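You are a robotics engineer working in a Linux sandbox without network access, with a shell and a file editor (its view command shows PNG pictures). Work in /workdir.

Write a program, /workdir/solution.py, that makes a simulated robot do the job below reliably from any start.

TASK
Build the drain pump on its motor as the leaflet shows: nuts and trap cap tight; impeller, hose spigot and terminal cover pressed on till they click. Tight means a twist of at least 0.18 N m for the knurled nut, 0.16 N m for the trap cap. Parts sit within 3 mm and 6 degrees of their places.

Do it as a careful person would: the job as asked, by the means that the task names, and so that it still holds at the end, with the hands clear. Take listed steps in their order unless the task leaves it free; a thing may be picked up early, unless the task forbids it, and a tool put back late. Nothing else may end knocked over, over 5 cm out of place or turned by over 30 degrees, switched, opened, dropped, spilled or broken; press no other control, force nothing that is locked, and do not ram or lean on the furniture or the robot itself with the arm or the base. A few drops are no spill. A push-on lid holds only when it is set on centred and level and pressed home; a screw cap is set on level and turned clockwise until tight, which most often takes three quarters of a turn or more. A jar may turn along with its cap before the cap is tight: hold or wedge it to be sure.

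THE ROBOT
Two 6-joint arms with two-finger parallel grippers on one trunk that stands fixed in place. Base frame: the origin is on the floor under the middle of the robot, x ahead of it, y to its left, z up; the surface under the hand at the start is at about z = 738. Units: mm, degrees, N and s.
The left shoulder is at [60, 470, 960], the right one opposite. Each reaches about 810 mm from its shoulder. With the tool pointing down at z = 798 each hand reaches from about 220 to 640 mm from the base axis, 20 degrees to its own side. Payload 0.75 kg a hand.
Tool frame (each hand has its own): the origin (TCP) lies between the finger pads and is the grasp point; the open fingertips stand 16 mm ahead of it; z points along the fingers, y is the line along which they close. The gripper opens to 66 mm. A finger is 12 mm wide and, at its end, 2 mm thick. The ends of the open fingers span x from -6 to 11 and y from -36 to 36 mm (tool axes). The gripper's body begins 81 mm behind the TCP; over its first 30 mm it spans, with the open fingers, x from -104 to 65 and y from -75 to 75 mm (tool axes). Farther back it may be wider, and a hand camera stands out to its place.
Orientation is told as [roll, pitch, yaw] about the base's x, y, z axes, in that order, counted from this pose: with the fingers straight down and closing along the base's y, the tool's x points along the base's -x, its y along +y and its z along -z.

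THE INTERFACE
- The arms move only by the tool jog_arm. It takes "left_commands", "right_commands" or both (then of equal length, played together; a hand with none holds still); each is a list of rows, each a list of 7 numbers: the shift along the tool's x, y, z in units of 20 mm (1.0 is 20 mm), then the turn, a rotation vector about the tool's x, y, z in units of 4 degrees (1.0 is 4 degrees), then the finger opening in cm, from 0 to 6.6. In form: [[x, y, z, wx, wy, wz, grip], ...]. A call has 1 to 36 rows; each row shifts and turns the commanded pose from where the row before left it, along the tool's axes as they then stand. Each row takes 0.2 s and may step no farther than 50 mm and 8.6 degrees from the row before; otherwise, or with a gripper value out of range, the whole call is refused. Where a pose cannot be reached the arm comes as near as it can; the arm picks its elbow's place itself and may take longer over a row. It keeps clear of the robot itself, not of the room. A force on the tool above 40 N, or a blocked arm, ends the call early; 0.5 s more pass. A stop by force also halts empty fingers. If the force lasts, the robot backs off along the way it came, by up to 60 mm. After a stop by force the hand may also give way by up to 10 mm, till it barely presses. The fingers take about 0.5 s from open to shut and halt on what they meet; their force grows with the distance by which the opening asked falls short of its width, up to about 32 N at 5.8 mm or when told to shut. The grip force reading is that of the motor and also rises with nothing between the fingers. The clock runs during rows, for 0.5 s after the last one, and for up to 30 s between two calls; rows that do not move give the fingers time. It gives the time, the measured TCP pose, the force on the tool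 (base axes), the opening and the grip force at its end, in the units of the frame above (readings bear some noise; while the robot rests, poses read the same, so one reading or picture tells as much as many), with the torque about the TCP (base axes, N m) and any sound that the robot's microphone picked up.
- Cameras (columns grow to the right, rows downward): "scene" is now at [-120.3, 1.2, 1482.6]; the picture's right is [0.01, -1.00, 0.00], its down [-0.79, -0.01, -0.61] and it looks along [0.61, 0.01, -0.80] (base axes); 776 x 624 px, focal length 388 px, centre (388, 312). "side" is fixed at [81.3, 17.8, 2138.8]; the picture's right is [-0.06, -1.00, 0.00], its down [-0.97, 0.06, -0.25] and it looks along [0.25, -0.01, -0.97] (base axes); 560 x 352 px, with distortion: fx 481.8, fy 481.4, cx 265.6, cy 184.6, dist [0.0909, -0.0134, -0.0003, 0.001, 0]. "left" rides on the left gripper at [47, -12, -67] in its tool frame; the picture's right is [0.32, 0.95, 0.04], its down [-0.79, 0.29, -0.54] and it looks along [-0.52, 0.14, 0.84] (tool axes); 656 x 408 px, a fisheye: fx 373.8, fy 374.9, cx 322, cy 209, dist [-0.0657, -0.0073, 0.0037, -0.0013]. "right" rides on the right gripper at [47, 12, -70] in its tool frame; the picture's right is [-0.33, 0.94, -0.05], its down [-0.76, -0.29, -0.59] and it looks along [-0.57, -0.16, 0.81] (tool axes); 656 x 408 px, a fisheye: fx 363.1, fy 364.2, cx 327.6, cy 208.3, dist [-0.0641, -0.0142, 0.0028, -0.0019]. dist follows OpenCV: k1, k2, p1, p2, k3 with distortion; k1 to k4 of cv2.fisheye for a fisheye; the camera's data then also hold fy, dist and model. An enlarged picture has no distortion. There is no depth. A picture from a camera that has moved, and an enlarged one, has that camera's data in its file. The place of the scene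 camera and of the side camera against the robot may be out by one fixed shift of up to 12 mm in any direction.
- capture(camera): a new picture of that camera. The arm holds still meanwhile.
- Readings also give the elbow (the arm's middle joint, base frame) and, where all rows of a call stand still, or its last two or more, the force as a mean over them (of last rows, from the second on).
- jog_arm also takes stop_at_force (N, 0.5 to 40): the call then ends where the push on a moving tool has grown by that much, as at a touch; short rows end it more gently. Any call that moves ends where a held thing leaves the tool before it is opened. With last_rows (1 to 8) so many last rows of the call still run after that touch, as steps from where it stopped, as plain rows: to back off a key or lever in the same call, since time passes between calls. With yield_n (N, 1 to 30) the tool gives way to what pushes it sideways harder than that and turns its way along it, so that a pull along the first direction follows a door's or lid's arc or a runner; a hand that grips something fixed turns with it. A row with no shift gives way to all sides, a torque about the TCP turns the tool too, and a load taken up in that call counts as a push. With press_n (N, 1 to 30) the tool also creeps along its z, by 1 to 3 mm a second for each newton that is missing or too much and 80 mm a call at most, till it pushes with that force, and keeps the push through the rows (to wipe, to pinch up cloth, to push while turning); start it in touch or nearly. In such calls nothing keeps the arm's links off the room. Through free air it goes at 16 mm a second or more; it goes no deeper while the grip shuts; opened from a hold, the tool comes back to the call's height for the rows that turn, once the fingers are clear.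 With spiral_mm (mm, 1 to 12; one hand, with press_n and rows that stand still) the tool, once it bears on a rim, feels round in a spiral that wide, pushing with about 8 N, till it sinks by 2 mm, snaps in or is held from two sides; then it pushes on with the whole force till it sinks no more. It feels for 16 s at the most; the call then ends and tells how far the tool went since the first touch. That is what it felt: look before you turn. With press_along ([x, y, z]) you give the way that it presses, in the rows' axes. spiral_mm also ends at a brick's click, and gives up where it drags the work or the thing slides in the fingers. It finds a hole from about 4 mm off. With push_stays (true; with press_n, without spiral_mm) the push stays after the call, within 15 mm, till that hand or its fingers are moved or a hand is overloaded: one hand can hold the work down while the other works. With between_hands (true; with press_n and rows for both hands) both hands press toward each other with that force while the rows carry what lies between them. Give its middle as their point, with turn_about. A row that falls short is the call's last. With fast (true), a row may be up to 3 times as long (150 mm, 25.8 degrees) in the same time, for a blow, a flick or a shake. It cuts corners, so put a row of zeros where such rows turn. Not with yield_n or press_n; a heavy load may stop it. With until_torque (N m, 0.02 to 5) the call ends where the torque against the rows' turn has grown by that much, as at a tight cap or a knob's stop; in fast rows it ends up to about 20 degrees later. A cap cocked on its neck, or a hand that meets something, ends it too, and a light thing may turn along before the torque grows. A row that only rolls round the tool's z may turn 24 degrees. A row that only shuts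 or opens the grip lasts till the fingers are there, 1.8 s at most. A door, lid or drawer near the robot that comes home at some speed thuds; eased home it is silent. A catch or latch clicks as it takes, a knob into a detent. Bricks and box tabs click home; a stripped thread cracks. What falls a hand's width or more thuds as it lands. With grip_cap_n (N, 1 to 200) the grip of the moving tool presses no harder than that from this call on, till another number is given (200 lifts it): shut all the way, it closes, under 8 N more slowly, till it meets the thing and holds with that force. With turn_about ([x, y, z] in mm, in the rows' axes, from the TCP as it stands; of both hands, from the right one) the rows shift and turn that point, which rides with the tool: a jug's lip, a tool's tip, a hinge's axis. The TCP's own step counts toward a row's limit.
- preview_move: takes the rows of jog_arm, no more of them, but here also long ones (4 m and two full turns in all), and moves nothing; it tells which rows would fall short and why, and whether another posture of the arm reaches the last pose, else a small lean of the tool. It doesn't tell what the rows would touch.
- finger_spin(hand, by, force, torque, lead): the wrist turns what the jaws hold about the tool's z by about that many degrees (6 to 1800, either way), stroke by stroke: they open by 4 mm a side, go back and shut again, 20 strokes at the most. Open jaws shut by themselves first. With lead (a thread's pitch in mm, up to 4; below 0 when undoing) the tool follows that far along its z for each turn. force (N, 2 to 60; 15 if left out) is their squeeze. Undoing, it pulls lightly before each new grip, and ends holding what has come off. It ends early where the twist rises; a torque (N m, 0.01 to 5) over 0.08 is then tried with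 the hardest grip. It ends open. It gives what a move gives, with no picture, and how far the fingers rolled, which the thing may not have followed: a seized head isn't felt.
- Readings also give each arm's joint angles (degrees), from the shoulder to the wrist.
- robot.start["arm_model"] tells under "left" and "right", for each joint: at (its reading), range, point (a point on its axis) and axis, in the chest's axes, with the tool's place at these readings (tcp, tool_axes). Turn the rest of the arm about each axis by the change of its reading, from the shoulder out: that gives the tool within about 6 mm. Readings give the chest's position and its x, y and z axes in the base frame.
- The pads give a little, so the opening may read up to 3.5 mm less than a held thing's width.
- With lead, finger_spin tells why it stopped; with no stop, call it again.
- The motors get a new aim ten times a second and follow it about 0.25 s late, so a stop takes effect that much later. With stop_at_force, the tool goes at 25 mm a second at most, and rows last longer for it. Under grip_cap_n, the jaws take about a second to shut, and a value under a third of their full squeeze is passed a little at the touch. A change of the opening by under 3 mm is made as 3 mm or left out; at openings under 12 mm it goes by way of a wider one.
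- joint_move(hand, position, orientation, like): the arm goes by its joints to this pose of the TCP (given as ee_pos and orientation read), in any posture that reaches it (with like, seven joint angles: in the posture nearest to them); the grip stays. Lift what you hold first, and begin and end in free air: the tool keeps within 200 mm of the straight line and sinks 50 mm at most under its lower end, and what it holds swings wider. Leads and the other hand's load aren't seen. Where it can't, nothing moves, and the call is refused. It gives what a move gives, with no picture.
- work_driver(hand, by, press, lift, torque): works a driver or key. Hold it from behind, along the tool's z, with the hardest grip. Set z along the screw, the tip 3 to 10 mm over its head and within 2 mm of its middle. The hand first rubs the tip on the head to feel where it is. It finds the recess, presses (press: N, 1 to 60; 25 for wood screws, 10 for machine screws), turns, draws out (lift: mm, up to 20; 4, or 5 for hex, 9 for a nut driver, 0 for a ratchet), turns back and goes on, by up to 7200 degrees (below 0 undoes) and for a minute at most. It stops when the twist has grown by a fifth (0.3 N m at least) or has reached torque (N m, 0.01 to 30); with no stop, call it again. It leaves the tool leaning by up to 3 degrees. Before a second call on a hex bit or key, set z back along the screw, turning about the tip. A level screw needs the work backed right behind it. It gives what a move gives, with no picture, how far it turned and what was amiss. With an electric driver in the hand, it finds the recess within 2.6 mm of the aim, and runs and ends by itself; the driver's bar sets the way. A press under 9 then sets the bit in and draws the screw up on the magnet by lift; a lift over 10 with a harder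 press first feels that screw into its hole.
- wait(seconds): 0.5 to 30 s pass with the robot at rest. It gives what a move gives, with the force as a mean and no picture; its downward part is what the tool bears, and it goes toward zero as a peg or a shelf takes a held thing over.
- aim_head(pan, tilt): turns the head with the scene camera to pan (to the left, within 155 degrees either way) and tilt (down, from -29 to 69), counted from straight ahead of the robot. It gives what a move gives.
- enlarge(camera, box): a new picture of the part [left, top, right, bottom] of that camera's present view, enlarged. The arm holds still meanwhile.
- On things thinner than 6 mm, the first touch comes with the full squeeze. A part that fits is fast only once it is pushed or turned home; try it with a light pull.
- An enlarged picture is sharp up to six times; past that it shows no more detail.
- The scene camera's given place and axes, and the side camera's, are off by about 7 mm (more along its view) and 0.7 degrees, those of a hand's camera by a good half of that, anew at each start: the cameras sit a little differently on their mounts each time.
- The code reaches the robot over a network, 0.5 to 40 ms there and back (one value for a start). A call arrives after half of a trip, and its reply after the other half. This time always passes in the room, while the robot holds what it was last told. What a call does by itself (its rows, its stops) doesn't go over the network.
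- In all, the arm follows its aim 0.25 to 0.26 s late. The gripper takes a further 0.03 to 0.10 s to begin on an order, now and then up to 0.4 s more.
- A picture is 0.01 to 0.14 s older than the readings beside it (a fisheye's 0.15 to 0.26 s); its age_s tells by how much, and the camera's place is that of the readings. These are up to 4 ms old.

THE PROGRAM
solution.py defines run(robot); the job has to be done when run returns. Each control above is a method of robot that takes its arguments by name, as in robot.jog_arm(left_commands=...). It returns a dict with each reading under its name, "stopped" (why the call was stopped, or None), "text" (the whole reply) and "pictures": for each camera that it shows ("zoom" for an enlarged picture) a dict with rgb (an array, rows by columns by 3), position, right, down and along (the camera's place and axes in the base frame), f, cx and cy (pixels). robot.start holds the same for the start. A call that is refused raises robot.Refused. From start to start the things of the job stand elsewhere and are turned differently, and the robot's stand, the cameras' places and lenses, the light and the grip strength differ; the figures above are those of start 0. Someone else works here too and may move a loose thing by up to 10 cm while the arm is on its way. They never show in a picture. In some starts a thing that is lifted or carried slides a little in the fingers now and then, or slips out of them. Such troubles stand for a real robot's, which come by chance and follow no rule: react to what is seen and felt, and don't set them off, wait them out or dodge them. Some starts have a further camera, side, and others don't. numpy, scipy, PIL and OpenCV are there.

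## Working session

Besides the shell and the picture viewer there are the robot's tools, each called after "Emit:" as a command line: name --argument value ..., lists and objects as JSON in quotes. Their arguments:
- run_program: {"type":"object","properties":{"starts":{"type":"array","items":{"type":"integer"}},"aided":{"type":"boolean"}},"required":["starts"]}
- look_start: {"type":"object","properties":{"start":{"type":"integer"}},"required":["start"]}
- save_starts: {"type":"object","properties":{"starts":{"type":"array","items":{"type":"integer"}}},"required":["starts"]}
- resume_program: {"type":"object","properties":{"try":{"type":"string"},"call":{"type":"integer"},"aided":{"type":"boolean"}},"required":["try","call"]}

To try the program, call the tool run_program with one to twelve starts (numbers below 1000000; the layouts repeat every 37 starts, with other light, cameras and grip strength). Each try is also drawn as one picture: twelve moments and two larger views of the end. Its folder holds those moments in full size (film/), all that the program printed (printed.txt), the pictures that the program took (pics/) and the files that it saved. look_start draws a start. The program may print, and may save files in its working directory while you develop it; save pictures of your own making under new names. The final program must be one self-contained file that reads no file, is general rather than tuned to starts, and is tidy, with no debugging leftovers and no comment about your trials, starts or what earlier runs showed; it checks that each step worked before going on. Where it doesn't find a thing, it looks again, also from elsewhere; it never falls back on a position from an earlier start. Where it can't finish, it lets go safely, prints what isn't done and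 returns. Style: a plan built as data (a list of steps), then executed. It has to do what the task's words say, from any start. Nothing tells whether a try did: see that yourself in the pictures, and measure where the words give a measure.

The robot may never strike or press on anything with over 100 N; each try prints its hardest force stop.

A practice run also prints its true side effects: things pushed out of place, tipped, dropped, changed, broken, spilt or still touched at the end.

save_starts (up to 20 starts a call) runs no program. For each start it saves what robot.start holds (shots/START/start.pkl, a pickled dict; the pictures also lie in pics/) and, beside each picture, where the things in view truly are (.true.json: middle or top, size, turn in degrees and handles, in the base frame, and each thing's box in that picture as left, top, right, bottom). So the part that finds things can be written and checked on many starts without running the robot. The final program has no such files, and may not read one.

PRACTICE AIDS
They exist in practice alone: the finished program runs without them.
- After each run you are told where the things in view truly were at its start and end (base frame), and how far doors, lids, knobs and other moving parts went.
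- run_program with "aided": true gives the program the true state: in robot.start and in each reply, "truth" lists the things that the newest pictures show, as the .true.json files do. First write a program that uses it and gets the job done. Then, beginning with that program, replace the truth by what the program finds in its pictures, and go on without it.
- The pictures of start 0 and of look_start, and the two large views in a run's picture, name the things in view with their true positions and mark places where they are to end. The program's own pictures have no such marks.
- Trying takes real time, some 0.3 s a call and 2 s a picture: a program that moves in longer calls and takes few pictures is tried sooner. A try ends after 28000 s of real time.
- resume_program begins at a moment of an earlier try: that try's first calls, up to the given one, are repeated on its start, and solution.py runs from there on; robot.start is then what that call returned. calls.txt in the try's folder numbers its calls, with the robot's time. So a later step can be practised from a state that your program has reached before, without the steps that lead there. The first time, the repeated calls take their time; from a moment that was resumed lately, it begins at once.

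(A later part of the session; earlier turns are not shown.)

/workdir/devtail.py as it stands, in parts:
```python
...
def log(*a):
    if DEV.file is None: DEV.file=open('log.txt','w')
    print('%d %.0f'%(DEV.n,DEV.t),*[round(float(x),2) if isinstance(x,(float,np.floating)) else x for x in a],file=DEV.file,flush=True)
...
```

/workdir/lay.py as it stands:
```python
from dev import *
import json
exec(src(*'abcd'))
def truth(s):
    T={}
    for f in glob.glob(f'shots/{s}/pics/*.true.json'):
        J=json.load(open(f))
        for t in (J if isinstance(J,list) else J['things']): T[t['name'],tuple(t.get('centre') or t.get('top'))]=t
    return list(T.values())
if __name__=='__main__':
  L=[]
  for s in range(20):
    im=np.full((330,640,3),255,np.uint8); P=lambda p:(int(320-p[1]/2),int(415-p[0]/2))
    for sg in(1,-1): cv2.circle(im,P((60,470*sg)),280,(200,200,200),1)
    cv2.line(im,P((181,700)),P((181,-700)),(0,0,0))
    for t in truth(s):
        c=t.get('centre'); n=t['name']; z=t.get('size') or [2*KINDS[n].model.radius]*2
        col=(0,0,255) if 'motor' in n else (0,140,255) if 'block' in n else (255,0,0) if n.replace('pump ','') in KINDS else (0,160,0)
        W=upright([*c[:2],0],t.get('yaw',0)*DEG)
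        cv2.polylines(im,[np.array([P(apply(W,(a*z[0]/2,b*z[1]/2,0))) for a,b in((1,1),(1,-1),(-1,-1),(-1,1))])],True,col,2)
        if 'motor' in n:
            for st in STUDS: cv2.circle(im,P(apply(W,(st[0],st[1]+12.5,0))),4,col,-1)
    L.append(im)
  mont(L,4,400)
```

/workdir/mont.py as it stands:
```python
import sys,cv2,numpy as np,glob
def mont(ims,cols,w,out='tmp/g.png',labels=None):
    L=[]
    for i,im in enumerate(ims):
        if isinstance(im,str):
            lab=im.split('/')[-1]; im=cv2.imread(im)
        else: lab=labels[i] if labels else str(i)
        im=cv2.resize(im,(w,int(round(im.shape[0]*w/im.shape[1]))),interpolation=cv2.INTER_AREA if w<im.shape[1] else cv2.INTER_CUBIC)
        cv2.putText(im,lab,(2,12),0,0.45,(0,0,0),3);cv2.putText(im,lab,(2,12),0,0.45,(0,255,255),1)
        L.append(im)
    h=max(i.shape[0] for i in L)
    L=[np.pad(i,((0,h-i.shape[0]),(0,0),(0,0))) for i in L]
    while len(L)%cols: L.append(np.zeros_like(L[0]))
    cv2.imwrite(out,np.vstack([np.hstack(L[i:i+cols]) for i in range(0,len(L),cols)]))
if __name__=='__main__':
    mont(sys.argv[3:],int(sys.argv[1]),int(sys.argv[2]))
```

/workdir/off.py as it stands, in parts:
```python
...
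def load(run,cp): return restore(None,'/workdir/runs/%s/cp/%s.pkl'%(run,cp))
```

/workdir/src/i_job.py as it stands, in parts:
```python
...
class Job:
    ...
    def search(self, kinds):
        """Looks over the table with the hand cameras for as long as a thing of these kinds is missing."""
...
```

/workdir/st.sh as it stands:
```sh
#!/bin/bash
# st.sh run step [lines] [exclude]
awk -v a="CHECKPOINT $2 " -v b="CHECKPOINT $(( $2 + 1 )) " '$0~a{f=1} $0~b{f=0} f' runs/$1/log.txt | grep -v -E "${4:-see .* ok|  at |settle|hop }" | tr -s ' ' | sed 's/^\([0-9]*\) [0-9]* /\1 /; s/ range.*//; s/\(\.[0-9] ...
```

Emit:
run_program --starts '[20,21,22,23,24,25,26]' --aided false

```text
start 20: the program ran to its end; ended at 788 s after 516 calls; force stops 0; side effects: none; picture: runs/083_start20/film.png
truly, at the start (base frame, mm): pump motor middle [376.0, -52.0, 807.0], turned -100.0 degrees; magnet rotor middle [189.0, -78.0, 780.0], turned 95.0 degrees; shaft seal middle [458.0, -268.0, 755.0]; gasket ring middle [411.0, 376.0, 751.0]; pump housing middle [453.0, 159.0, 787.0], turned 68.0 degrees; check valve middle [335.0, 209.0, 761.0], turned -74.0 degrees; coin strainer middle [272.0, -231.0, 768.0], turned 121.0 degrees; impeller middle [410.0, -237.0, 758.0], turned 30.0 degrees; knurled nut middle [316.0, 421.0, 755.0], turned 28.0 degrees; knurled nut middle [464.0, -351.0, 755.0], turned 108.0 degrees; knurled nut middle [332.0, -215.0, 755.0], turned -70.0 degrees; hose spigot middle [255.0, -460.0, 764.0], turned -30.0 degrees; trap cap middle [362.0, -434.0, 762.0], turned 32.0 degrees; terminal cover middle [195.0, -359.0, 757.0], turned 91.0 degrees; rotor block middle [263.0, 140.0, 778.0], turned -115.0 degrees; rubber mount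 middle [633.0, -579.0, 761.0], turned -72.0 degrees
truly, at the end (base frame, mm): pump motor middle [352.0, -90.0, 807.0], turned -104.0 degrees; magnet rotor middle [189.0, -78.0, 780.0], turned 95.0 degrees; shaft seal middle [458.0, -268.0, 755.0]; gasket ring middle [411.0, 376.0, 751.0]; pump housing middle [453.0, 159.0, 787.0], turned 68.0 degrees; check valve middle [335.0, 209.0, 761.0], turned -74.0 degrees; coin strainer middle [272.0, -231.0, 768.0], turned 121.0 degrees; impeller middle [410.0, -237.0, 758.0], turned 30.0 degrees; knurled nut middle [316.0, 421.0, 755.0], turned 28.0 degrees; knurled nut middle [464.0, -351.0, 755.0], turned 108.0 degrees; knurled nut middle [332.0, -215.0, 755.0], turned -70.0 degrees; hose spigot middle [255.0, -460.0, 764.0], turned -30.0 degrees; trap cap middle [362.0, -434.0, 762.0], turned 32.0 degrees; terminal cover middle [195.0, -359.0, 757.0], turned 91.0 degrees
Trouble: no magnet rotor in sight.
Trouble: no magnet rotor in sight.
Trouble: no magnet rotor in sight.
Trouble: no magnet rotor in sight.
Trouble: no magnet rotor in sight.
Trouble: no magnet rotor in sight.
Trouble: no magnet rotor in sight.
Giving up: too many attempts have failed.
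Tightened: nothing
Not fitted: magnet rotor, shaft seal, impeller, gasket ring, housing, knurled nut, knurled nut, knurled nut, check valve, hose spigot, coin strainer, trap cap, terminal cover

start 21: the program ran to its end; ended at 1471 s after 1072 calls; force stops 0; side effects: none; picture: runs/083_start21/film.png
truly, at the start (base frame, mm): pump motor middle [469.0, -118.0, 790.0], turned 178.0 degrees; magnet rotor middle [462.0, 161.0, 764.0], turned -154.0 degrees; shaft seal middle [345.0, -294.0, 738.0]; gasket ring middle [407.0, 392.0, 734.0]; pump housing middle [586.0, 137.0, 770.0], turned -121.0 degrees; check valve middle [517.0, -414.0, 744.0], turned 135.0 degrees; coin strainer middle [528.0, -308.0, 751.0], turned -153.0 degrees; impeller middle [384.0, -458.0, 742.0], turned 135.0 degrees; knurled nut middle [351.0, 204.0, 739.0], turned 18.0 degrees; knurled nut middle [424.0, 262.0, 739.0], turned 161.0 degrees; knurled nut middle [419.0, -258.0, 739.0], turned 160.0 degrees; hose spigot middle [614.0, -107.0, 748.0], turned -127.0 degrees; trap cap middle [439.0, -329.0, 746.0], turned -172.0 degrees; terminal cover middle [303.0, -379.0, 741.0], turned 136.0 degrees; rotor block middle [371.0, 114.0, 741.0], turned -64.0 degrees
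truly, at the end (base frame, mm): pump motor middle [426.0, -162.0, 790.0], turned 161.0 degrees; magnet rotor middle [421.0, -174.0, 780.0], turned 143.0 degrees; shaft seal middle [420.0, -173.0, 791.0]; gasket ring middle [423.0, -174.0, 790.0]; pump housing middle [413.0, -185.0, 825.0], turned 162.0 degrees; check valve middle [360.0, -184.0, 839.0], turned 146.0 degrees; coin strainer middle [422.0, -174.0, 856.0], turned -142.0 degrees; impeller middle [421.0, -174.0, 814.0], turned 117.0 degrees; knurled nut middle [385.0, -125.0, 844.0], turned -35.0 degrees; knurled nut middle [481.0, -157.0, 844.0], turned 92.0 degrees; knurled nut middle [402.0, -233.0, 844.0], turned -109.0 degrees; hose spigot middle [360.0, -185.0, 852.0], turned 6.0 degrees; trap cap middle [422.0, -174.0, 867.0], turned -175.0 degrees; terminal cover middle [445.0, -104.0, 788.0], turned 162.0 degrees
Tightened: knurled nut 0.28 N m, knurled nut 0.30 N m, knurled nut 0.28 N m, trap cap 0.28 N m
The pump is built.

start 22: the program ran to its end; ended at 563 s after 371 calls; force stops 0; side effects: none; picture: runs/083_start22/film.png
truly, at the start (base frame, mm): pump motor middle [454.0, 29.0, 804.0], turned -87.0 degrees; magnet rotor middle [411.0, 431.0, 779.0], turned -150.0 degrees; shaft seal middle [352.0, -315.0, 755.0]; gasket ring middle [515.0, 399.0, 752.0]; pump housing middle [483.0, 216.0, 785.0], turned 161.0 degrees; check valve middle [248.0, 118.0, 761.0], turned -178.0 degrees; coin strainer middle [396.0, -139.0, 768.0], turned -58.0 degrees; impeller middle [497.0, -160.0, 759.0], turned 62.0 degrees; knurled nut middle [311.0, -149.0, 756.0], turned 161.0 degrees; knurled nut middle [331.0, 432.0, 756.0], turned -158.0 degrees; knurled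 nut middle [262.0, 353.0, 756.0], turned -92.0 degrees; hose spigot middle [361.0, -232.0, 764.0], turned -70.0 degrees; trap cap middle [426.0, -280.0, 762.0], turned 67.0 degrees; terminal cover middle [270.0, -54.0, 758.0], turned -165.0 degrees; rotor block middle [350.0, 232.0, 777.0], turned -99.0 degrees; leaflet middle [715.0, -98.0, 889.0], turned -89.0 degrees
truly, at the end (base frame, mm): pump motor middle [387.0, 121.0, 804.0], turned -72.0 degrees; magnet rotor middle [398.0, 124.0, 795.0], turned -149.0 degrees; shaft seal middle [351.0, -322.0, 755.0]; gasket ring middle [515.0, 399.0, 752.0]; pump housing middle [364.0, 342.0, 785.0], turned 90.0 degrees; check valve middle [248.0, 118.0, 761.0], turned -178.0 degrees; coin strainer middle [396.0, -139.0, 768.0], turned -58.0 degrees; impeller middle [497.0, -160.0, 759.0], turned 62.0 degrees; knurled nut middle [311.0, -149.0, 756.0], turned 161.0 degrees; knurled nut middle [331.0, 432.0, 756.0], turned -158.0 degrees; knurled nut middle [262.0, 353.0, 756.0], turned -92.0 degrees; hose spigot middle [361.0, -232.0, 764.0], turned -70.0 degrees; trap cap middle [426.0, -280.0, 762.0], turned 67.0 degrees; terminal cover middle [270.0, -54.0, 758.0], turned -165.0 degrees; rotor block middle [350.0, 232.0, 777.0], turned -99.0 degrees
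Trouble: the shaft seal is not in the hand as it was.
Trouble: the shaft seal is not in the hand as it was.
Trouble: the shaft seal is not in the hand as it was.
Trouble: the shaft seal is not in the hand as it was.
Trouble: the shaft seal is not in the hand as it was.
Trouble: the shaft seal is not in the hand as it was.
Trouble: the shaft seal is not in the hand as it was.
Giving up: too many attempts have failed.
Tightened: nothing
Not fitted: shaft seal, impeller, gasket ring, housing, knurled nut, knurled nut, knurled nut, check valve, hose spigot, coin strainer, trap cap, terminal cover

start 23: the program ran to its end; ended at 1551 s after 1130 calls; force stops 0; side effects: none; picture: runs/083_start23/film.png
truly, at the start (base frame, mm): pump motor middle [435.0, 79.0, 804.0], turned 29.0 degrees; magnet rotor middle [331.0, -92.0, 779.0], turned -25.0 degrees; shaft seal middle [553.0, 535.0, 754.0]; gasket ring middle [494.0, 448.0, 751.0]; pump housing middle [479.0, 305.0, 785.0], turned 90.0 degrees; check valve middle [311.0, 43.0, 760.0], turned 125.0 degrees; coin strainer middle [575.0, -62.0, 767.0], turned 162.0 degrees; impeller middle [405.0, 422.0, 758.0], turned -13.0 degrees; knurled nut middle [416.0, -210.0, 755.0], turned -54.0 degrees; knurled nut middle [427.0, -116.0, 755.0], turned 60.0 degrees; knurled nut middle [491.0, -208.0, 755.0], turned 43.0 degrees; hose spigot middle [559.0, -287.0, 763.0], turned 105.0 degrees; trap cap middle [393.0, -323.0, 761.0], turned -35.0 degrees; terminal cover middle [344.0, -167.0, 757.0], turned -130.0 degrees; rotor block middle [352.0, 321.0, 757.0], turned -72.0 degrees
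truly, at the end (base frame, mm): pump motor middle [394.0, 134.0, 804.0], turned 14.0 degrees; magnet rotor middle [391.0, 146.0, 794.0], turned -37.0 degrees; shaft seal middle [391.0, 148.0, 804.0]; gasket ring middle [391.0, 146.0, 804.0]; pump housing middle [393.0, 160.0, 838.0], turned 14.0 degrees; check valve middle [435.0, 187.0, 851.0], turned 1.0 degrees; coin strainer middle [390.0, 147.0, 868.0], turned -4.0 degrees; impeller middle [391.0, 146.0, 827.0], turned -39.0 degrees; knurled nut middle [446.0, 124.0, 856.0], turned 37.0 degrees; knurled nut middle [377.0, 204.0, 856.0], turned -3.0 degrees; knurled nut middle [352.0, 101.0, 856.0], turned -178.0 degrees; hose spigot middle [436.0, 187.0, 864.0], turned 48.0 degrees; trap cap middle [390.0, 146.0, 878.0], turned -43.0 degrees; terminal cover middle [408.0, 77.0, 802.0], turned 13.0 degrees; rotor block middle [352.0, 321.0, 757.0], turned -72.0 degrees
Trouble: the impeller is not where it was.
Trouble: the left arm was stopped in row 7 (left hand): the held thing left the tool; the commanded pose is now the measured one.
Tightened: knurled nut 0.26 N m, knurled nut 0.27 N m, knurled nut 0.29 N m, trap cap 0.25 N m
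The pump is built.

start 24: the program ran to its end; ended at 1416 s after 1050 calls; force stops 0; side effects: none; picture: runs/083_start24/film.png
truly, at the start (base frame, mm): pump motor middle [391.0, -98.0, 792.0], turned -67.0 degrees; magnet rotor middle [380.0, 143.0, 768.0], turned -71.0 degrees; shaft seal middle [491.0, -369.0, 744.0]; gasket ring middle [626.0, 241.0, 741.0]; pump housing middle [514.0, 95.0, 773.0], turned 166.0 degrees; check valve middle [341.0, -263.0, 750.0], turned 114.0 degrees; coin strainer middle [645.0, -164.0, 756.0], turned -173.0 degrees; impeller middle [592.0, -150.0, 748.0], turned 146.0 degrees; knurled nut middle [465.0, -413.0, 745.0], turned 43.0 degrees; knurled nut middle [591.0, -403.0, 745.0], turned 99.0 degrees; knurled nut middle [384.0, 306.0, 745.0], turned 115.0 degrees; hose spigot middle [552.0, -291.0, 753.0], turned -25.0 degrees; trap cap middle [280.0, 260.0, 751.0], turned -53.0 degrees; terminal cover middle [336.0, -376.0, 747.0], turned 166.0 degrees; rotor block middle [342.0, 87.0, 766.0], turned -121.0 degrees
truly, at the end (base frame, mm): pump motor middle [372.0, -121.0, 792.0], turned -73.0 degrees; magnet rotor middle [383.0, -118.0, 783.0], turned 14.0 degrees; shaft seal middle [382.0, -117.0, 792.0]; gasket ring middle [383.0, -118.0, 793.0]; pump housing middle [397.0, -119.0, 825.0], turned -72.0 degrees; check valve middle [426.0, -158.0, 838.0], turned 38.0 degrees; coin strainer middle [383.0, -118.0, 854.0], turned 116.0 degrees; impeller middle [383.0, -118.0, 815.0], turned -24.0 degrees; knurled nut middle [365.0, -172.0, 842.0], turned 114.0 degrees; knurled nut middle [438.0, -101.0, 842.0], turned 132.0 degrees; knurled nut middle [338.0, -82.0, 842.0],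 turned 106.0 degrees; hose spigot middle [426.0, -159.0, 850.0], turned -8.0 degrees; trap cap middle [383.0, -118.0, 864.0], turned -123.0 degrees; terminal cover middle [317.0, -138.0, 791.0], turned 107.0 degrees
Trouble: the coin strainer is not where it was.
Tightened: knurled nut 0.26 N m, knurled nut 0.29 N m, knurled nut 0.30 N m, trap cap 0.25 N m
The pump is built.

start 25: the program ran to its end; ended at 1467 s after 1081 calls; force stops 0; side effects: none; picture: runs/083_start25/film.png
truly, at the start (base frame, mm): pump motor middle [461.0, 81.0, 785.0], turned -97.0 degrees; magnet rotor middle [487.0, 348.0, 761.0], turned -174.0 degrees; shaft seal middle [439.0, -91.0, 738.0]; gasket ring middle [560.0, 536.0, 735.0]; pump housing middle [587.0, 334.0, 767.0], turned -102.0 degrees; check valve middle [361.0, -47.0, 743.0], turned -28.0 degrees; coin strainer middle [360.0, -126.0, 750.0], turned 101.0 degrees; impeller middle [469.0, 471.0, 741.0], turned 4.0 degrees; knurled nut middle [497.0, -201.0, 738.0], turned 172.0 degrees; knurled nut middle [440.0, 196.0, 738.0], turned 166.0 degrees; knurled nut middle [666.0, -192.0, 738.0], turned -124.0 degrees; hose spigot middle [556.0, -43.0, 746.0], turned -23.0 degrees; trap cap middle [581.0, -362.0, 744.0], turned -100.0 degrees; terminal cover middle [436.0, -253.0, 740.0], turned 94.0 degrees; rotor block middle [439.0, 277.0, 759.0], turned -49.0 degrees
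truly, at the end (base frame, mm): pump motor middle [407.0, 145.0, 785.0], turned -86.0 degrees; magnet rotor middle [419.0, 146.0, 776.0], turned 176.0 degrees; shaft seal middle [419.0, 145.0, 785.0]; gasket ring middle [418.0, 146.0, 786.0]; pump housing middle [431.0, 142.0, 818.0], turned -86.0 degrees; check valve middle [449.0, 97.0, 830.0], turned 23.0 degrees; coin strainer middle [419.0, 146.0, 846.0], turned 94.0 degrees; impeller middle [419.0, 146.0, 807.0], turned -41.0 degrees; knurled nut middle [389.0, 97.0, 835.0], turned 103.0 degrees; knurled nut middle [475.0, 149.0, 835.0], turned 135.0 degrees; knurled nut middle [383.0, 190.0, 835.0], turned 107.0 degrees; hose spigot middle [449.0, 97.0, 842.0], turned -31.0 degrees; trap cap middle [419.0, 147.0, 856.0], turned 71.0 degrees; terminal cover middle [351.0, 141.0, 784.0], turned 94.0 degrees; rotor block middle [439.0, 277.0, 759.0], turned -49.0 degrees
Tightened: knurled nut 0.26 N m, knurled nut 0.26 N m, knurled nut 0.27 N m, trap cap 0.29 N m
The pump is built.

start 26: the program ran to its end; ended at 1487 s after 1084 calls; force stops 0; side effects: none; picture: runs/083_start26/film.png
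truly, at the start (base frame, mm): pump motor middle [409.0, 135.0, 800.0], turned -86.0 degrees; magnet rotor middle [347.0, 314.0, 775.0], turned -79.0 degrees; shaft seal middle [499.0, 7.0, 752.0]; gasket ring middle [238.0, 444.0, 749.0]; pump housing middle [486.0, 326.0, 781.0], turned 31.0 degrees; check valve middle [253.0, -6.0, 757.0], turned 163.0 degrees; coin strainer middle [391.0, -158.0, 764.0], turned -171.0 degrees; impeller middle [423.0, 4.0, 755.0], turned 72.0 degrees; knurled nut middle [257.0, -311.0, 753.0], turned -102.0 degrees; knurled nut middle [258.0, 104.0, 753.0], turned -147.0 degrees; knurled nut middle [410.0, -102.0, 753.0], turned 49.0 degrees; hose spigot middle [402.0, 550.0, 761.0], turned 12.0 degrees; trap cap middle [330.0, -80.0, 759.0], turned 15.0 degrees; terminal cover middle [476.0, -126.0, 755.0], turned 56.0 degrees; rotor block middle [259.0, 312.0, 755.0], turned -74.0 degrees; leaflet middle [685.0, 50.0, 870.0], turned -92.0 degrees
truly, at the end (base frame, mm): pump motor middle [410.0, 141.0, 800.0], turned -86.0 degrees; magnet rotor middle [422.0, 141.0, 791.0], turned -123.0 degrees; shaft seal middle [422.0, 143.0, 800.0]; gasket ring middle [423.0, 141.0, 800.0]; pump housing middle [436.0, 137.0, 833.0], turned -86.0 degrees; check valve middle [454.0, 92.0, 845.0], turned -72.0 degrees; coin strainer middle [423.0, 141.0, 861.0], turned 147.0 degrees; impeller middle [422.0, 141.0, 822.0], turned 50.0 degrees; knurled nut middle [386.0, 186.0, 850.0], turned -98.0 degrees; knurled nut middle [479.0, 146.0, 850.0], turned 60.0 degrees; knurled nut middle [393.0, 93.0, 850.0], turned 91.0 degrees; hose spigot middle [455.0, 92.0, 857.0], turned -16.0 degrees; trap cap middle [423.0, 142.0, 871.0], turned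 0.0 degrees; terminal cover middle [354.0, 137.0, 798.0], turned 94.0 degrees; rotor block middle [259.0, 312.0, 755.0], turned -74.0 degrees
Tightened: knurled nut 0.26 N m, knurled nut 0.28 N m, knurled nut 0.28 N m, trap cap 0.28 N m
The pump is built.
```

```bash
cd /workdir; ./st.sh 083_start22 1 14 'see .* (motor|housing|rotor block|nut|cap|cover|valve|spigot|strainer|impeller|ring|rotor) ok|  at |settle|hop |among|yellow'; grep 'see .* shaft seal NO' runs/083_start22/log.txt | cut -c1-120 | head -8; n=$(grep 'see .* shaft seal NO' runs/083_start22/log.txt | awk '{printf "runs/083_start22/v/%03d.jpg\n",$4}' | uniq | head -2); python mont.py 2 520 $n runs/083_start20/film/00*.png runs/083_start20/film/11*.png
```

```text
130 CHECKPOINT 1 call 130
130 take shaft seal right 0 45 (11, 33, 3, 3.8, 0, 0)
136 see 24 shaft seal ok 0.6 635 [-2.5 1.1 1.2 0. 0.5 0.1]
139 width 27.0 32.2 2.5
143 taken 0 0.76
146 see 25 shaft seal NO 0.3 372 [-0.2 0. 1. -3. 0.9 0.5]
146 see 25 shaft seal NO 0.3 372 [-0.2 0.1 1. -2.9 0.9 0.4]
146 TROUBLE the shaft seal is not in the hand as it was
163 see 26 shaft seal ok 0.7 103 [ 1.1 0.6 0.1 -0. 0.2 0. ]
168 take shaft seal right 0 300 (11, 33, 3, 3.8, 0, 0)
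172 see 28 shaft seal ok 0.6 639 [-1.1 1.1 1.3 0.5 0.2 0. ]
175 width 28.5 32.2 1.0
179 taken 0 0.74
182 see 29 shaft seal NO 0.2 395 [-0.4 -0. 0.2 -3.9 1.6 4.9]
146 233   see 25 shaft seal NO 0.3 372 [-0.2  0.   1.  -3.   0.9  0.5] range -1.04 Arm 101
146 233   see 25 shaft seal NO 0.3 372 [-0.2  0.1  1.  -2.9  0.9  0.4] range -1.06 Arm 101
182 284   see 29 shaft seal NO 0.27 395 [-0.4 -0.   0.2 -3.9  1.6  4.9] range -0.31 Arm 100
182 284   see 29 shaft seal NO 0.27 392 [-0.8 -0.4  0.7 -5.3  1.9  7.7] range -0.92 Arm 100
218 335   see 33 shaft seal NO 0.33 370 [-0.3  0.   0.4 -2.9  0.7  1.5] range -0.46 Arm 99
218 335   see 33 shaft seal NO 0.32 371 [-0.3  0.   0.4 -2.9  0.7  1.5] range -0.46 Arm 99
254 387   see 37 shaft seal NO 0.31 374 [-0.4  0.   1.  -3.1  0.9 -0.2] range -1.08 Arm 101
254 387   see 37 shaft seal NO 0.31 373 [-0.5  0.1  1.  -2.9  0.9 -0.6] range -1.15 Arm 101
```

View /workdir/tmp/g.png

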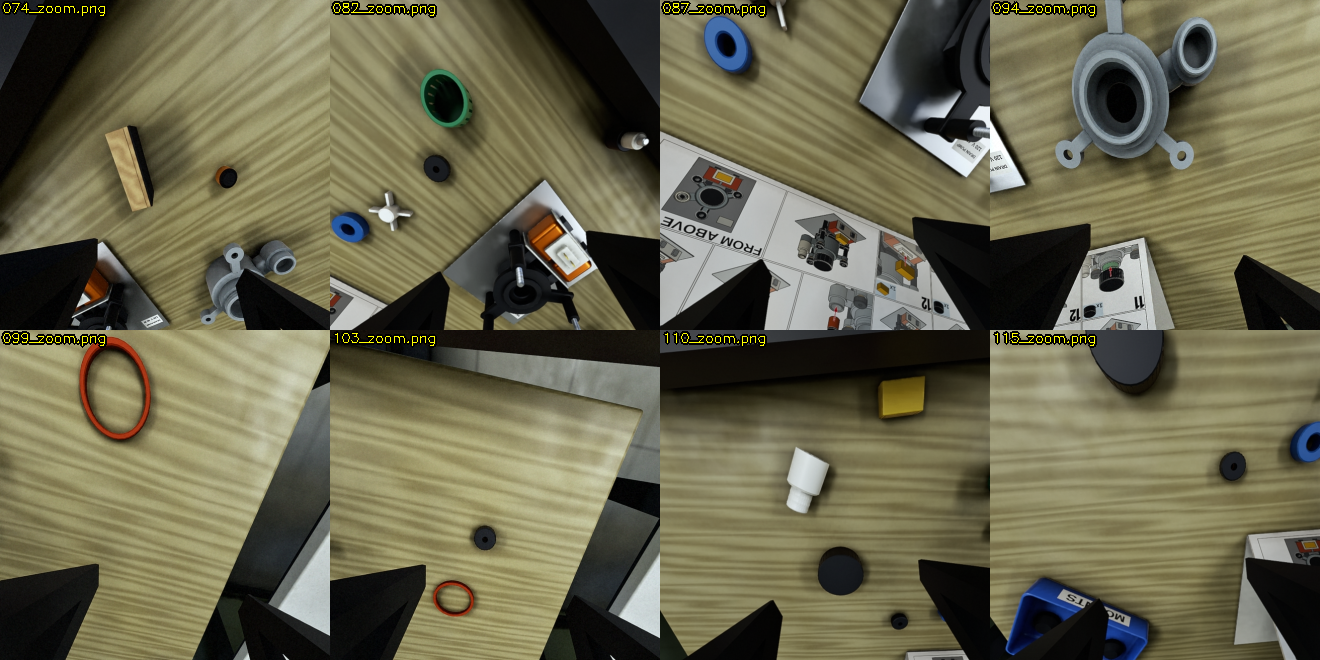

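```bash
cd /workdir && cat > sup.py <<'E'
import glob,re,collections,sys,numpy as np
D=collections.defaultdict(lambda: collections.defaultdict(list))
for f in sorted(sum([glob.glob('runs/%s_*/log.txt'%r) for r in sys.argv[1:]],[])):
    for l in open(f):
        m=re.search(r'see (\d+) (.*) (ok|NO) (\S+) (\d+) \[.*\] range \S+ (\w+) (\d+)',l)
        if m and int(m[7])<500: D[m[2],m[6]][f.split('/')[1],m[1]].append((float(m[4]),m[3]))
for k in sorted(D):
    v=sorted((max(x)[0],r) for r,x in D[k].items()); a=np.array([x[0] for x in v])
    print(k,len(a),np.percentile(a,[5,50]).round(2),' '.join('%.2f@%s/%s'%(s,r[0].replace('_start','_')[1:],r[1]) for s,r in v[:4] if s<.42))
E
python sup.py 073 075 080 083; sed -n 1,118p src/g_xfind.py
```

```text
('check valve', 'Arm') 58 [0.56 0.66] 
('check valve', 'Bench') 64 [0.58 0.7 ] 0.00@73_79/110 0.00@75_86/105
('check valve', 'Thing') 52 [0.63 0.72] 
('coin strainer', 'Arm') 55 [0.66 0.71] 
('coin strainer', 'Bench') 65 [0.6  0.68] 0.06@83_24/121
('coin strainer', 'Thing') 48 [0.64 0.75] 
('gasket ring', 'Arm') 122 [0.56 0.68] 
('gasket ring', 'Bench') 95 [0.7  0.78] 0.00@75_82/39
('gasket ring', 'Thing') 90 [0.   0.69] 0.00@80_93/112 0.00@80_93/125 0.00@80_93/138 0.00@80_93/73
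('hose spigot', 'Arm') 80 [0.64 0.73] 
('hose spigot', 'Bench') 89 [0.62 0.7 ] 
('hose spigot', 'Thing') 48 [0.59 0.68] 
('housing', 'Arm') 53 [0.54 0.6 ] 
('housing', 'Bench') 68 [0.55 0.65] 
('housing', 'Thing') 1972 [0.52 0.63] 0.00@75_83/191
('impeller', 'Arm') 66 [0.44 0.69] 0.33@80_93/45 0.36@80_93/44 0.39@80_92/36
('impeller', 'Bench') 72 [0.61 0.72] 0.00@83_23/32 0.05@80_90/41
('impeller', 'Thing') 132 [0.61 0.77] 0.00@80_93/112 0.00@80_93/125 0.00@80_93/138 0.00@80_93/73
('knurled nut', 'Arm') 192 [0.63 0.71] 
('knurled nut', 'Bench') 233 [0.52 0.71] 0.00@73_41/57 0.01@73_75/47 0.01@75_83/97 0.01@75_84/20
('knurled nut', 'Thing') 1154 [0.6  0.72] 
('magnet rotor', 'Arm') 59 [0.53 0.59] 
('magnet rotor', 'Bench') 52 [0.61 0.7 ] 
('magnet rotor', 'Thing') 54 [0.56 0.63] 
('motor', 'Bench') 2927 [0.64 0.74] 0.38@75_85/125
('rotor block', 'Bench') 67 [0.68 0.83] 
('shaft seal', 'Arm') 66 [0.3 0.5] 0.27@83_22/29 0.28@83_22/41 0.28@83_22/45 0.30@83_22/25
('shaft seal', 'Bench') 73 [0.6  0.68] 
('shaft seal', 'Thing') 135 [0.58 0.69] 
('terminal cover', 'Arm') 89 [0.57 0.73] 0.36@75_83/177
('terminal cover', 'Bench') 70 [0.56 0.76] 
('terminal cover', 'Thing') 59 [0.37 0.72] 0.00@75_83/191 0.30@75_83/197 0.33@75_83/202 0.37@75_83/192
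('trap cap', 'Arm') 62 [0.67 0.73] 
('trap cap', 'Bench') 64 [0.64 0.72] 
('trap cap', 'Thing') 148 [0.62 0.73] 


# ---------------------------------------------------------------- finding things

class Head:
    """The scene camera."""
    keys = ["head"]

    def __init__(self, robot, belief):
        self.robot, self.belief, self.told = robot, belief, None
        belief.reset("head", 0, np.r_[8, 8, 11, [0.7 * DEG] * 3])

    def camera(self):
        return self.told @ twist(self.belief["head"])

    def look(self):
        """One picture of the whole table, put together from enlarged ones."""
        self.robot.aim_head(pan=0, tilt=53)
        self.robot.wait(seconds=0.5)
        picture = self.robot.capture(camera="scene")["pictures"]["scene"]
        whole = View(picture)
        self.told, (width, height) = whole.told, whole.size // 3 + 3
        bottom = int(min(whole.project(apply(inv(whole.told), (170, 0, 738)))[1], whole.size[1]))
        boxes = [[int(left), int(top), int(left + width), int(top + height)] for left in np.linspace(0, whole.size[0] - width, 3)
                 for top in (max(bottom - 1.5 * height, 0), bottom - height)]
        return stitched(picture, boxes[0][1], bottom, [self.robot.enlarge(camera="scene", box=box)["pictures"]["zoom"] for box in boxes])


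def stitched(picture, top, bottom, tiles):
    """Those rows of the picture at three times its size, with the tiles laid over it."""
    result = dict(picture, f=3 * picture["f"], cx=3 * picture["cx"], cy=3 * (picture["cy"] - top),
                  rgb=cv2.resize(picture["rgb"][top:bottom], None, fx=3, fy=3))
    for tile in tiles:
        k = result["f"] / tile["f"]
        move = [[k, 0, result["cx"] - 0.5 - k * (tile["cx"] - 0.5)], [0, k, result["cy"] - 0.5 - k * (tile["cy"] - 0.5)]]
        cv2.warpAffine(tile["rgb"], np.array(move), result["rgb"].shape[1::-1], result["rgb"], borderMode=cv2.BORDER_TRANSPARENT)
    return View(result)


class Chart:
    """A picture's colours laid out on the table's plane, a cell to a millimetre."""
    CORNER, SIZE, FARTHEST = np.array([150, -780]), (780, 1560), 860

    def __init__(self, bench, view, camera):
        self.bench, self.view, self.camera, self.eye = bench, view, camera, camera[:3, 3]
        cells = np.dstack([*np.indices(self.SIZE, np.float32) + self.CORNER[:, None, None], np.full(self.SIZE, bench.top)]).astype(np.float32)
        seen = cv2.transform(cells, inv(camera)[:3])
        pixels = view.project(seen).astype(np.float32)
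        clear = (cv2.remap(view.free, pixels, None, cv2.INTER_NEAREST) > 0) & (seen[..., 2] < 2.2 * (self.eye[2] - bench.top))
        clear &= cells[..., 0] + (self.eye[0] - cells[..., 0]) * (835 - bench.top) / (self.eye[2] - bench.top) > 178
        r, g, b = np.log(cv2.GaussianBlur(cv2.remap(view.rgb, pixels, None, cv2.INTER_LINEAR).astype(np.float32), (0, 0), 0.8) + 8).transpose(2, 0, 1)
        redness, warmth, light = r - g, (r + g) / 2 - b, np.maximum(r, g)
        middle = clear & (warmth > 0.15) & (np.abs(cells[..., 0] - 470) < 230) & (np.abs(cells[..., 1]) < 600)
        middle[0, 0] = True
        red, warm = np.median(redness[middle]), np.median(warmth[middle])
        plain = (middle & (np.abs(redness - red) < 0.12) & (np.abs(warmth - warm) < 0.2)).astype(np.float32)
        self.light = light - (cv2.blur(light * plain, (201, 201)) + 0.01 * np.median(light[middle])) / (cv2.blur(plain, (201, 201)) + 0.01)
        self.colours = np.select(
            [~clear, (b - r > 0.5) & (b - g > 0.22), (redness < -0.27) & (g - b > 0.12), redness > max(0.5, red + 0.27),
             (self.light < -0.75) & (warmth < 0.75 * warm) | (self.light < -1.3), warmth < 0.55 * warm, (warmth > warm + 0.45) & (self.light > -0.6)],
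            [UNSEEN, BLUE, GREEN, RED, BLACK, PALE, YELLOW], WOOD).astype(np.uint8)
        self.wood, self.beyond = self.colours == WOOD, ~clear
        wide = cv2.morphologyEx(np.uint8(self.colours == BLACK), cv2.MORPH_OPEN, np.ones((1, 161)))
        self.colours[wide > 0] = UNSEEN
        _, patches = cv2.connectedComponents(cv2.morphologyEx(np.uint8(self.wood), cv2.MORPH_OPEN, np.ones((41, 41))))
        boards = np.uint8(np.isin(patches, np.unique(patches[middle])) & (patches > 0))
        self.table = cv2.fillConvexPoly(boards, cv2.convexHull(cv2.findNonZero(boards)), 1) if boards.any() else boards

    def cell(self, points):
        """The cells in front of which these points appear."""
        rays = points - self.eye
        return np.round(self.eye[:2] + rays[..., :2] * (self.bench.top - self.eye[2]) / rays[..., 2:] - self.CORNER).astype(np.int32)

    def cover(self, thing):
        outline = cv2.convexHull(self.cell(thing.cloud())[:, ::-1].copy())
        hidden = cv2.dilate(cv2.fillConvexPoly(0 * self.colours, outline, 1), np.ones((5, 5)))
        if thing is self.bench.motor and self.bench.fallen:
            # What has fallen may lie on the base plate, so that counts as a part of the table.
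            cells = np.argwhere(hidden)
            eye, points = (apply(inv(thing.pose()), p) / self.bench.scale for p in (self.eye, np.c_[cells + self.CORNER, np.full(len(cells), self.bench.top)]))
            heights = eye[2] + np.hstack([MOTOR.first_hit(eye, some) for some in np.array_split(points, 12)]) * (points[:, 2] - eye[2])
            plate, hidden[tuple(cells.T)] = hidden > 0, heights > 6.2
            hidden = cv2.dilate(hidden, np.ones((7, 7)))
            self.wood |= plate & (hidden == 0) & (self.colours == PALE)
            self.colours[self.wood] = WOOD
        self.colours[(hidden > 0) & ~self.wood] = UNSEEN

    def shows(self, points):
        """The share of these points that are in open view."""
        cells = np.clip(self.cell(points), 0, np.subtract(self.SIZE, 1))
        return np.mean(self.colours[tuple(cells.T)] != UNSEEN)

    def taken(self, points):
        """Whether something that is not known to be there lies on the table under these points."""
        for thing in self.bench.things:
            self.cover(thing)
        outline = cv2.convexHull(np.int32(points[:, 1::-1] - self.CORNER[::-1]))
        strange = cv2.morphologyEx(np.uint8(~self.wood & (self.colours != UNSEEN)), cv2.MORPH_OPEN, np.ones((11, 11))) & self.table
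        log("  taken", cv2.countNonZero(strange & cv2.dilate(cv2.fillConvexPoly(0 * strange, outline, 1), np.ones((15, 15)))), self.shows(points))  # dev
        return cv2.countNonZero(strange & cv2.dilate(cv2.fillConvexPoly(0 * strange, outline, 1), np.ones((15, 15)))) > 300

    def blobs(self, kind, count):
        """The cells that look most like the middle of such a thing, with wood all round it."""
        size = min(int(1.3 * kind.model.radius + 0.35 * kind.model.height), 130)
        if kind.paint == [WOOD]:
            slope = np.hypot(cv2.Sobel(self.light, -1, 1, 0), cv2.Sobel(self.light, -1, 0, 1))
            inner = np.clip(slope - np.percentile(slope[self.wood], 97), 0, 0.3) * 10 * cv2.erode(np.uint8(self.wood), np.ones((15, 15)))
            # The block has a black sole, and the table's own corners look much like it.
            inner += 0.5 * (self.colours != UNSEEN) * cv2.morphologyEx(np.uint8(~self.wood), cv2.MORPH_TOPHAT, np.ones((75, 75)))
            inner *= cv2.erode(self.table | self.beyond, np.ones((21, 201)))
        else:
            inner = np.isin(self.colours, kind.paint[:1] + [colour for colour, *_ in kind.paint[1:]])
            widest = min(int(1.5 * size) + 20 | 1, 115)
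            if kind.model is MOTOR:
                inner, widest = np.where(self.colours == PALE, 0.3, inner), 261
            inner = inner * cv2.morphologyEx(np.uint8(~self.wood), cv2.MORPH_TOPHAT, np.ones((widest, widest)))
        inner = inner * self.table
        inner[self.FARTHEST - self.CORNER[0]:] = 0
```

```bash
cd /workdir && grep -E 'found|CHECK|take|TROUB' runs/083_start20/log.txt | cut -c1-100 | head -24; ls runs/083_start20/pics/*zoom.png | head -40 | xargs -n1 basename | tr '\n' ' '; python mont.py 4 330 $(ls runs/083_start20/pics/*zoom.png | sed -n '21,28p')
```

```text
11 5 found gasket ring 1.8 [429.99 368.9  743.54] 0.0
11 5 found trap cap 1.76 [ 362.79 -454.63  754.26] 0.0
11 5 found knurled nut 1.75 [ 468.9  -371.48  747.72] 0.0
11 5 found knurled nut 1.74 [ 336.99 -230.81  747.71] 0.0
11 5 found knurled nut 1.73 [333.11 416.34 747.68] 0.0
11 5 found hose spigot 1.65 [ 254.12 -478.79  756.47] 90.0
11 5 found shaft seal 1.65 [ 462.79 -286.33  747.17] 0.0
11 5 found impeller 1.64 [ 415.34 -254.16  750.85] 0.0
11 5 found coin strainer 1.57 [ 275.41 -245.8   760.42] 0.0
11 5 found check valve 1.56 [348.4  201.41 753.  ] 0.0
11 5 found housing 1.43 [477.69 136.82 779.84] 0.0
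11 5 found rotor block 1.35 [274.81 132.66 769.8 ] 90.0
91 155 found terminal cover 1.58 [ 198.06 -359.1   755.01] 0.0
101 172 CHECKPOINT p call 101
101 172 take motor right 0 240 (69, 13.8, 3.0, 0, 0, 0)
125 209 CHECKPOINT 0 call 125
164 274 TROUBLE no magnet rotor in sight
222 359 TROUBLE no magnet rotor in sight
280 443 TROUBLE no magnet rotor in sight
338 528 TROUBLE no magnet rotor in sight
396 612 TROUBLE no magnet rotor in sight
454 696 TROUBLE no magnet rotor in sight
512 780 TROUBLE no magnet rotor in sight
007_zoom.png 008_zoom.png 009_zoom.png 010_zoom.png 011_zoom.png 012_zoom.png 018_zoom.png 020_zoom.png 024_zoom.png 027_zoom.png 031_zoom.png 035_zoom.png 038_zoom.png 045_zoom.png 047_zoom.png 051_zoom.png 054_zoom.png 058_zoom.png 062_zoom.png 065_zoom.png 074_zoom.png 082_zoom.png 087_zoom.png 094_zoom.png 099_zoom.png 103_zoom.png 110_zoom.png 115_zoom.png 122_zoom.png 129_zoom.png 144_zoom.png 145_zoom.png 146_zoom.png 147_zoom.png 148_zoom.png 149_zoom.png 154_zoom.png 161_zoom.png 166_zoom.png 173_zoom.png 
```

View /workdir/tmp/g.png

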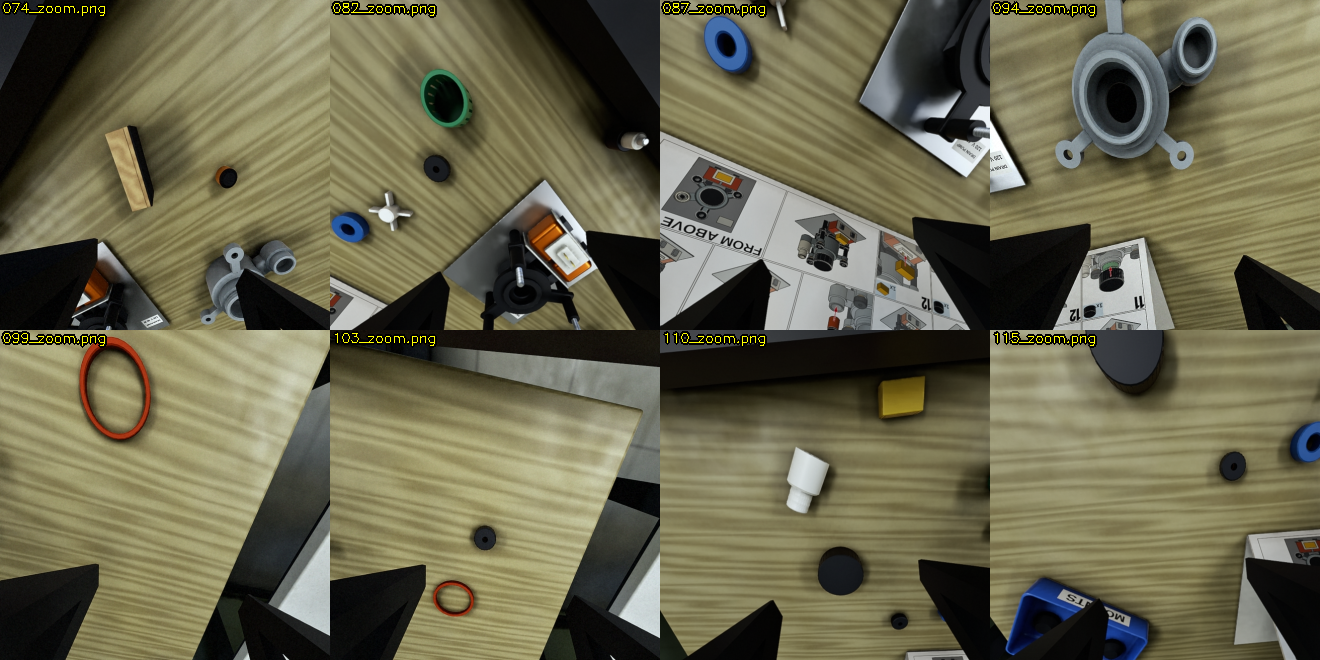

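```bash
cd /workdir && cat off.py dry.py; python - <<'E'
import json,glob
out=[]
for k in range(20):
    T={}
    for f in glob.glob('shots/%d/pics/*.true.json'%k):
        d=json.load(open(f)); d=d if isinstance(d,list) else d.get('things',d)
        for t in d: T[t['name'],tuple(t['centre'])]=t['centre']
    n,c=min(T.items(),key=lambda x:x[1][0] if abs(x[1][1])<600 and x[1][2]>700 else 999); out.append((k,n[0],c[0],c[1]))
print(out)
E
```

```text
import sys,glob,os
sys.path.insert(0,'/workdir')
exec(''.join(open(f).read() for f in sorted(glob.glob('/workdir/src/*.py')))); exec(open('/workdir/devtail.py').read())
def log(*a): print(*a)
def load(run,cp): return restore(None,'/workdir/runs/%s/cp/%s.pkl'%(run,cp))
from lay import *
import sys,time,types
exec(src())
def show(*a): pass
def log(*a): pass
class R: pass
def make(s,rng=None):
    r=R(); r.start=pickle.load(open(f'shots/{s}/start.pkl','rb')); job=Dry(r); b=job.bench
    T=truth(s)
    if rng:
        S=[t for t in T if t['name'] in KINDS and t['name'] not in('gasket ring','rotor block','trap cap')]
        for t,c in zip(S,rng.permutation([t['centre'] for t in S])): t['centre']=list(c+rng.normal(0,4,3)); t['yaw']=rng.uniform(0,360)
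        tru(T,'pump motor')['yaw']+=180*rng.integers(2)+rng.uniform(-8,8); tru(T,'pump housing')['yaw']+=180*rng.integers(2)
        s=rng.uniform(0,99)
    m=tru(T,'pump motor'); sc=m['size'][1]/185
    job.belief.reset('bench',[sc,m['foot_top_z'][0]],[.004,1.5])
    view=View(r.start['pictures']['scene']); job.head.told=view.told; b.ground=Chart(b,view,job.head.camera()).ground()
    for t in T:
        n=t['name'].replace('pump ','')
        if n not in KINDS: continue
        th=b.motor if n=='motor' else Thing(KINDS[n],b); W=upright([*t['centre'][:2],b.top],t.get('yaw',0)*DEG)
        if n=='motor': W=W@pose([0,12.5*sc,0])
        else: b.things.append(th)
        if n=='housing': W=W@pose([-5.8*sc,-12.8*sc,0])
        if n=='hose spigot': W=upright([*t['centre'][:2],b.top+16.5*sc],s*77*DEG)@pose([0,0,0],rot(Y*90*DEG))@pose([0,0,-26*sc])
        b.rest(th,W,1.5,1)
    return job
class Dry(Job):
    def pick(self,thing,hold):
        e=self.planner.effort(hold.arm,thing.pose()@self.planner.grasp(hold),min(66,self.planner.width(thing.kind,hold)+8),self.bench.obstacles(thing))
        if e>5.5: self.out.insert(0,'%s:%.1f'%(thing.kind.name[-4:],e))
        self.held=thing; self.out.append(hold.arm.side[0].upper()+('%d'%hold.lean if hold.lean else '')); return True
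    def hop(self,thing,remaining,keep_out=None):
        try: pick,goal,place=self.planner.first_hop(thing,remaining,keep_out)
        except Trouble:
            im=draw(self); P=lambda p:(int(320-p[1]/2),int(345-p[0]/2)); ob=self.bench.obstacles(thing)
            cv2.circle(im,P(thing.middle()),6,(0,0,0),-1)
            for p in np.vstack(self.planner.spots(thing,ob)):
                H=self.planner.holds(thing.kind,self.planner.resting(thing,p,np.eye(3)),thing.kind.waist,CARRY_LEANS,ob)
                cv2.circle(im,P(p),2,[(99,99,99),(255,0,255),(0,160,0)][len({h.arm for h in H})],-1)
            F.append(im); self.out.append('picks%d'%len(self.planner.holds(thing.kind,thing.pose(),thing.kind.waist,CARRY_LEANS,ob))); raise
        self.bench.rest(thing,goal@upright((0,0,0),(place.yaw-pick.yaw)*DEG),1,1); self.out.append(pick.arm.side[0]+'%d'%pick.lean)
    def draw(self,pull):
        m=self.bench.motor; W0=m.pose(); W=pull.stage
        self.bench.rest(m,W,1,1); self.out.append('PULL%s%d,lean%d,rot%d,c%d'%(pull.hold.arm.side[0],norm((W-W0)[:3,3]),pull.hold.lean,rotvec(inv(W0)@W)[2]/DEG,pull.cost))
def draw(job):
    im=np.full((260,640,3),255,np.uint8); P=lambda p:(int(320-p[1]/2),int(345-p[0]/2))
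    for sg in(1,-1): cv2.circle(im,P((60,470*sg)),280,(200,200,200),1)
    for p in job.bench.ground: cv2.circle(im,P(p),1,(170,220,170),-1)
    for t in job.bench.things: cv2.polylines(im,[cv2.convexHull(np.array([P(p) for p in t.cloud()]))],True,(0,0,255) if t.kind.name=='motor' else (255,0,0) if t.kind.waist else (0,140,255),2)
    return im
L=[];F=[]
for s in [int(a) for a in sys.argv[1:]] or range(20):
    job=make(s%20,np.random.default_rng(s) if s>19 else None); job.out=[]; t0=time.time()
    try:
        oh=lambda:cKDTree(job.bench.ground).query(apply(job.motor.pose(),np.array([(x,y,0) for x in(-75,75) for y in(-105,80)])*job.bench.scale)[:,:2])[0].max()
        o0=oh(); job.bring_near(PLAN); job.make_room(PLAN); L.append(draw(job)); job.out.append('OH %d->%d edge %d axis %d'%(o0,oh(),job.bench.ground[np.abs(job.bench.ground[:,1])<60,0].min()-36,min(norm((job.motor.pose()[:3,3]-a.shoulder)[:2]) for a in job.arms)))
        if os.environ.get('Q'): raise Trouble('')
        for step in PLAN:
            job.out.append('|'+step.part.split()[-1][:3])
            try:
                hold=job.fetch(step); th=job.held
            except Trouble as e:
                if 'in sight' not in str(e): job.out.append('!!'+str(e))
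                th=next((t for t in job.bench.things if t.loose and t.kind.name==step.part),None)
                if not th: th=Thing(KINDS[step.part],job.bench); job.bench.things.append(th)
            th.put(job.motor,job.seat(step),1,1); th.step=step
    except Trouble as e: job.out.append('!!'+str(e))
    o=' '.join(job.out); print(s,'%.0fs'%(time.time()-t0),o if '!!' in o or os.environ.get('V') else o.split('|')[0],flush=True)
mont(F,3,500) if F else mont(L,4,400)
[(0, 'impeller', 314.0, -90.0), (1, 'magnet rotor', 287.0, 277.0), (2, 'knurled nut', 231.0, -289.0), (3, 'knurled nut', 261.0, -416.0), (4, 'impeller', 246.0, -410.0), (5, 'trap cap', 275.0, -384.0), (6, 'knurled nut', 259.0, -291.0), (7, 'trap cap', 237.0, -373.0), (8, 'check valve', 232.0, -267.0), (9, 'shaft seal', 296.0, 420.0), (10, 'shaft seal', 286.0, 569.0), (11, 'magnet rotor', 269.0, 163.0), (12, 'gasket ring', 296.0, 398.0), (13, 'coin strainer', 277.0, -315.0), (14, 'shaft seal', 218.0, -337.0), (15, 'knurled nut', 338.0, 33.0), (16, 'knurled nut', 345.0, 278.0), (17, 'knurled nut', 231.0, -268.0), (18, 'coin strainer', 289.0, -86.0), (19, 'check valve', 321.0, -388.0)]
```

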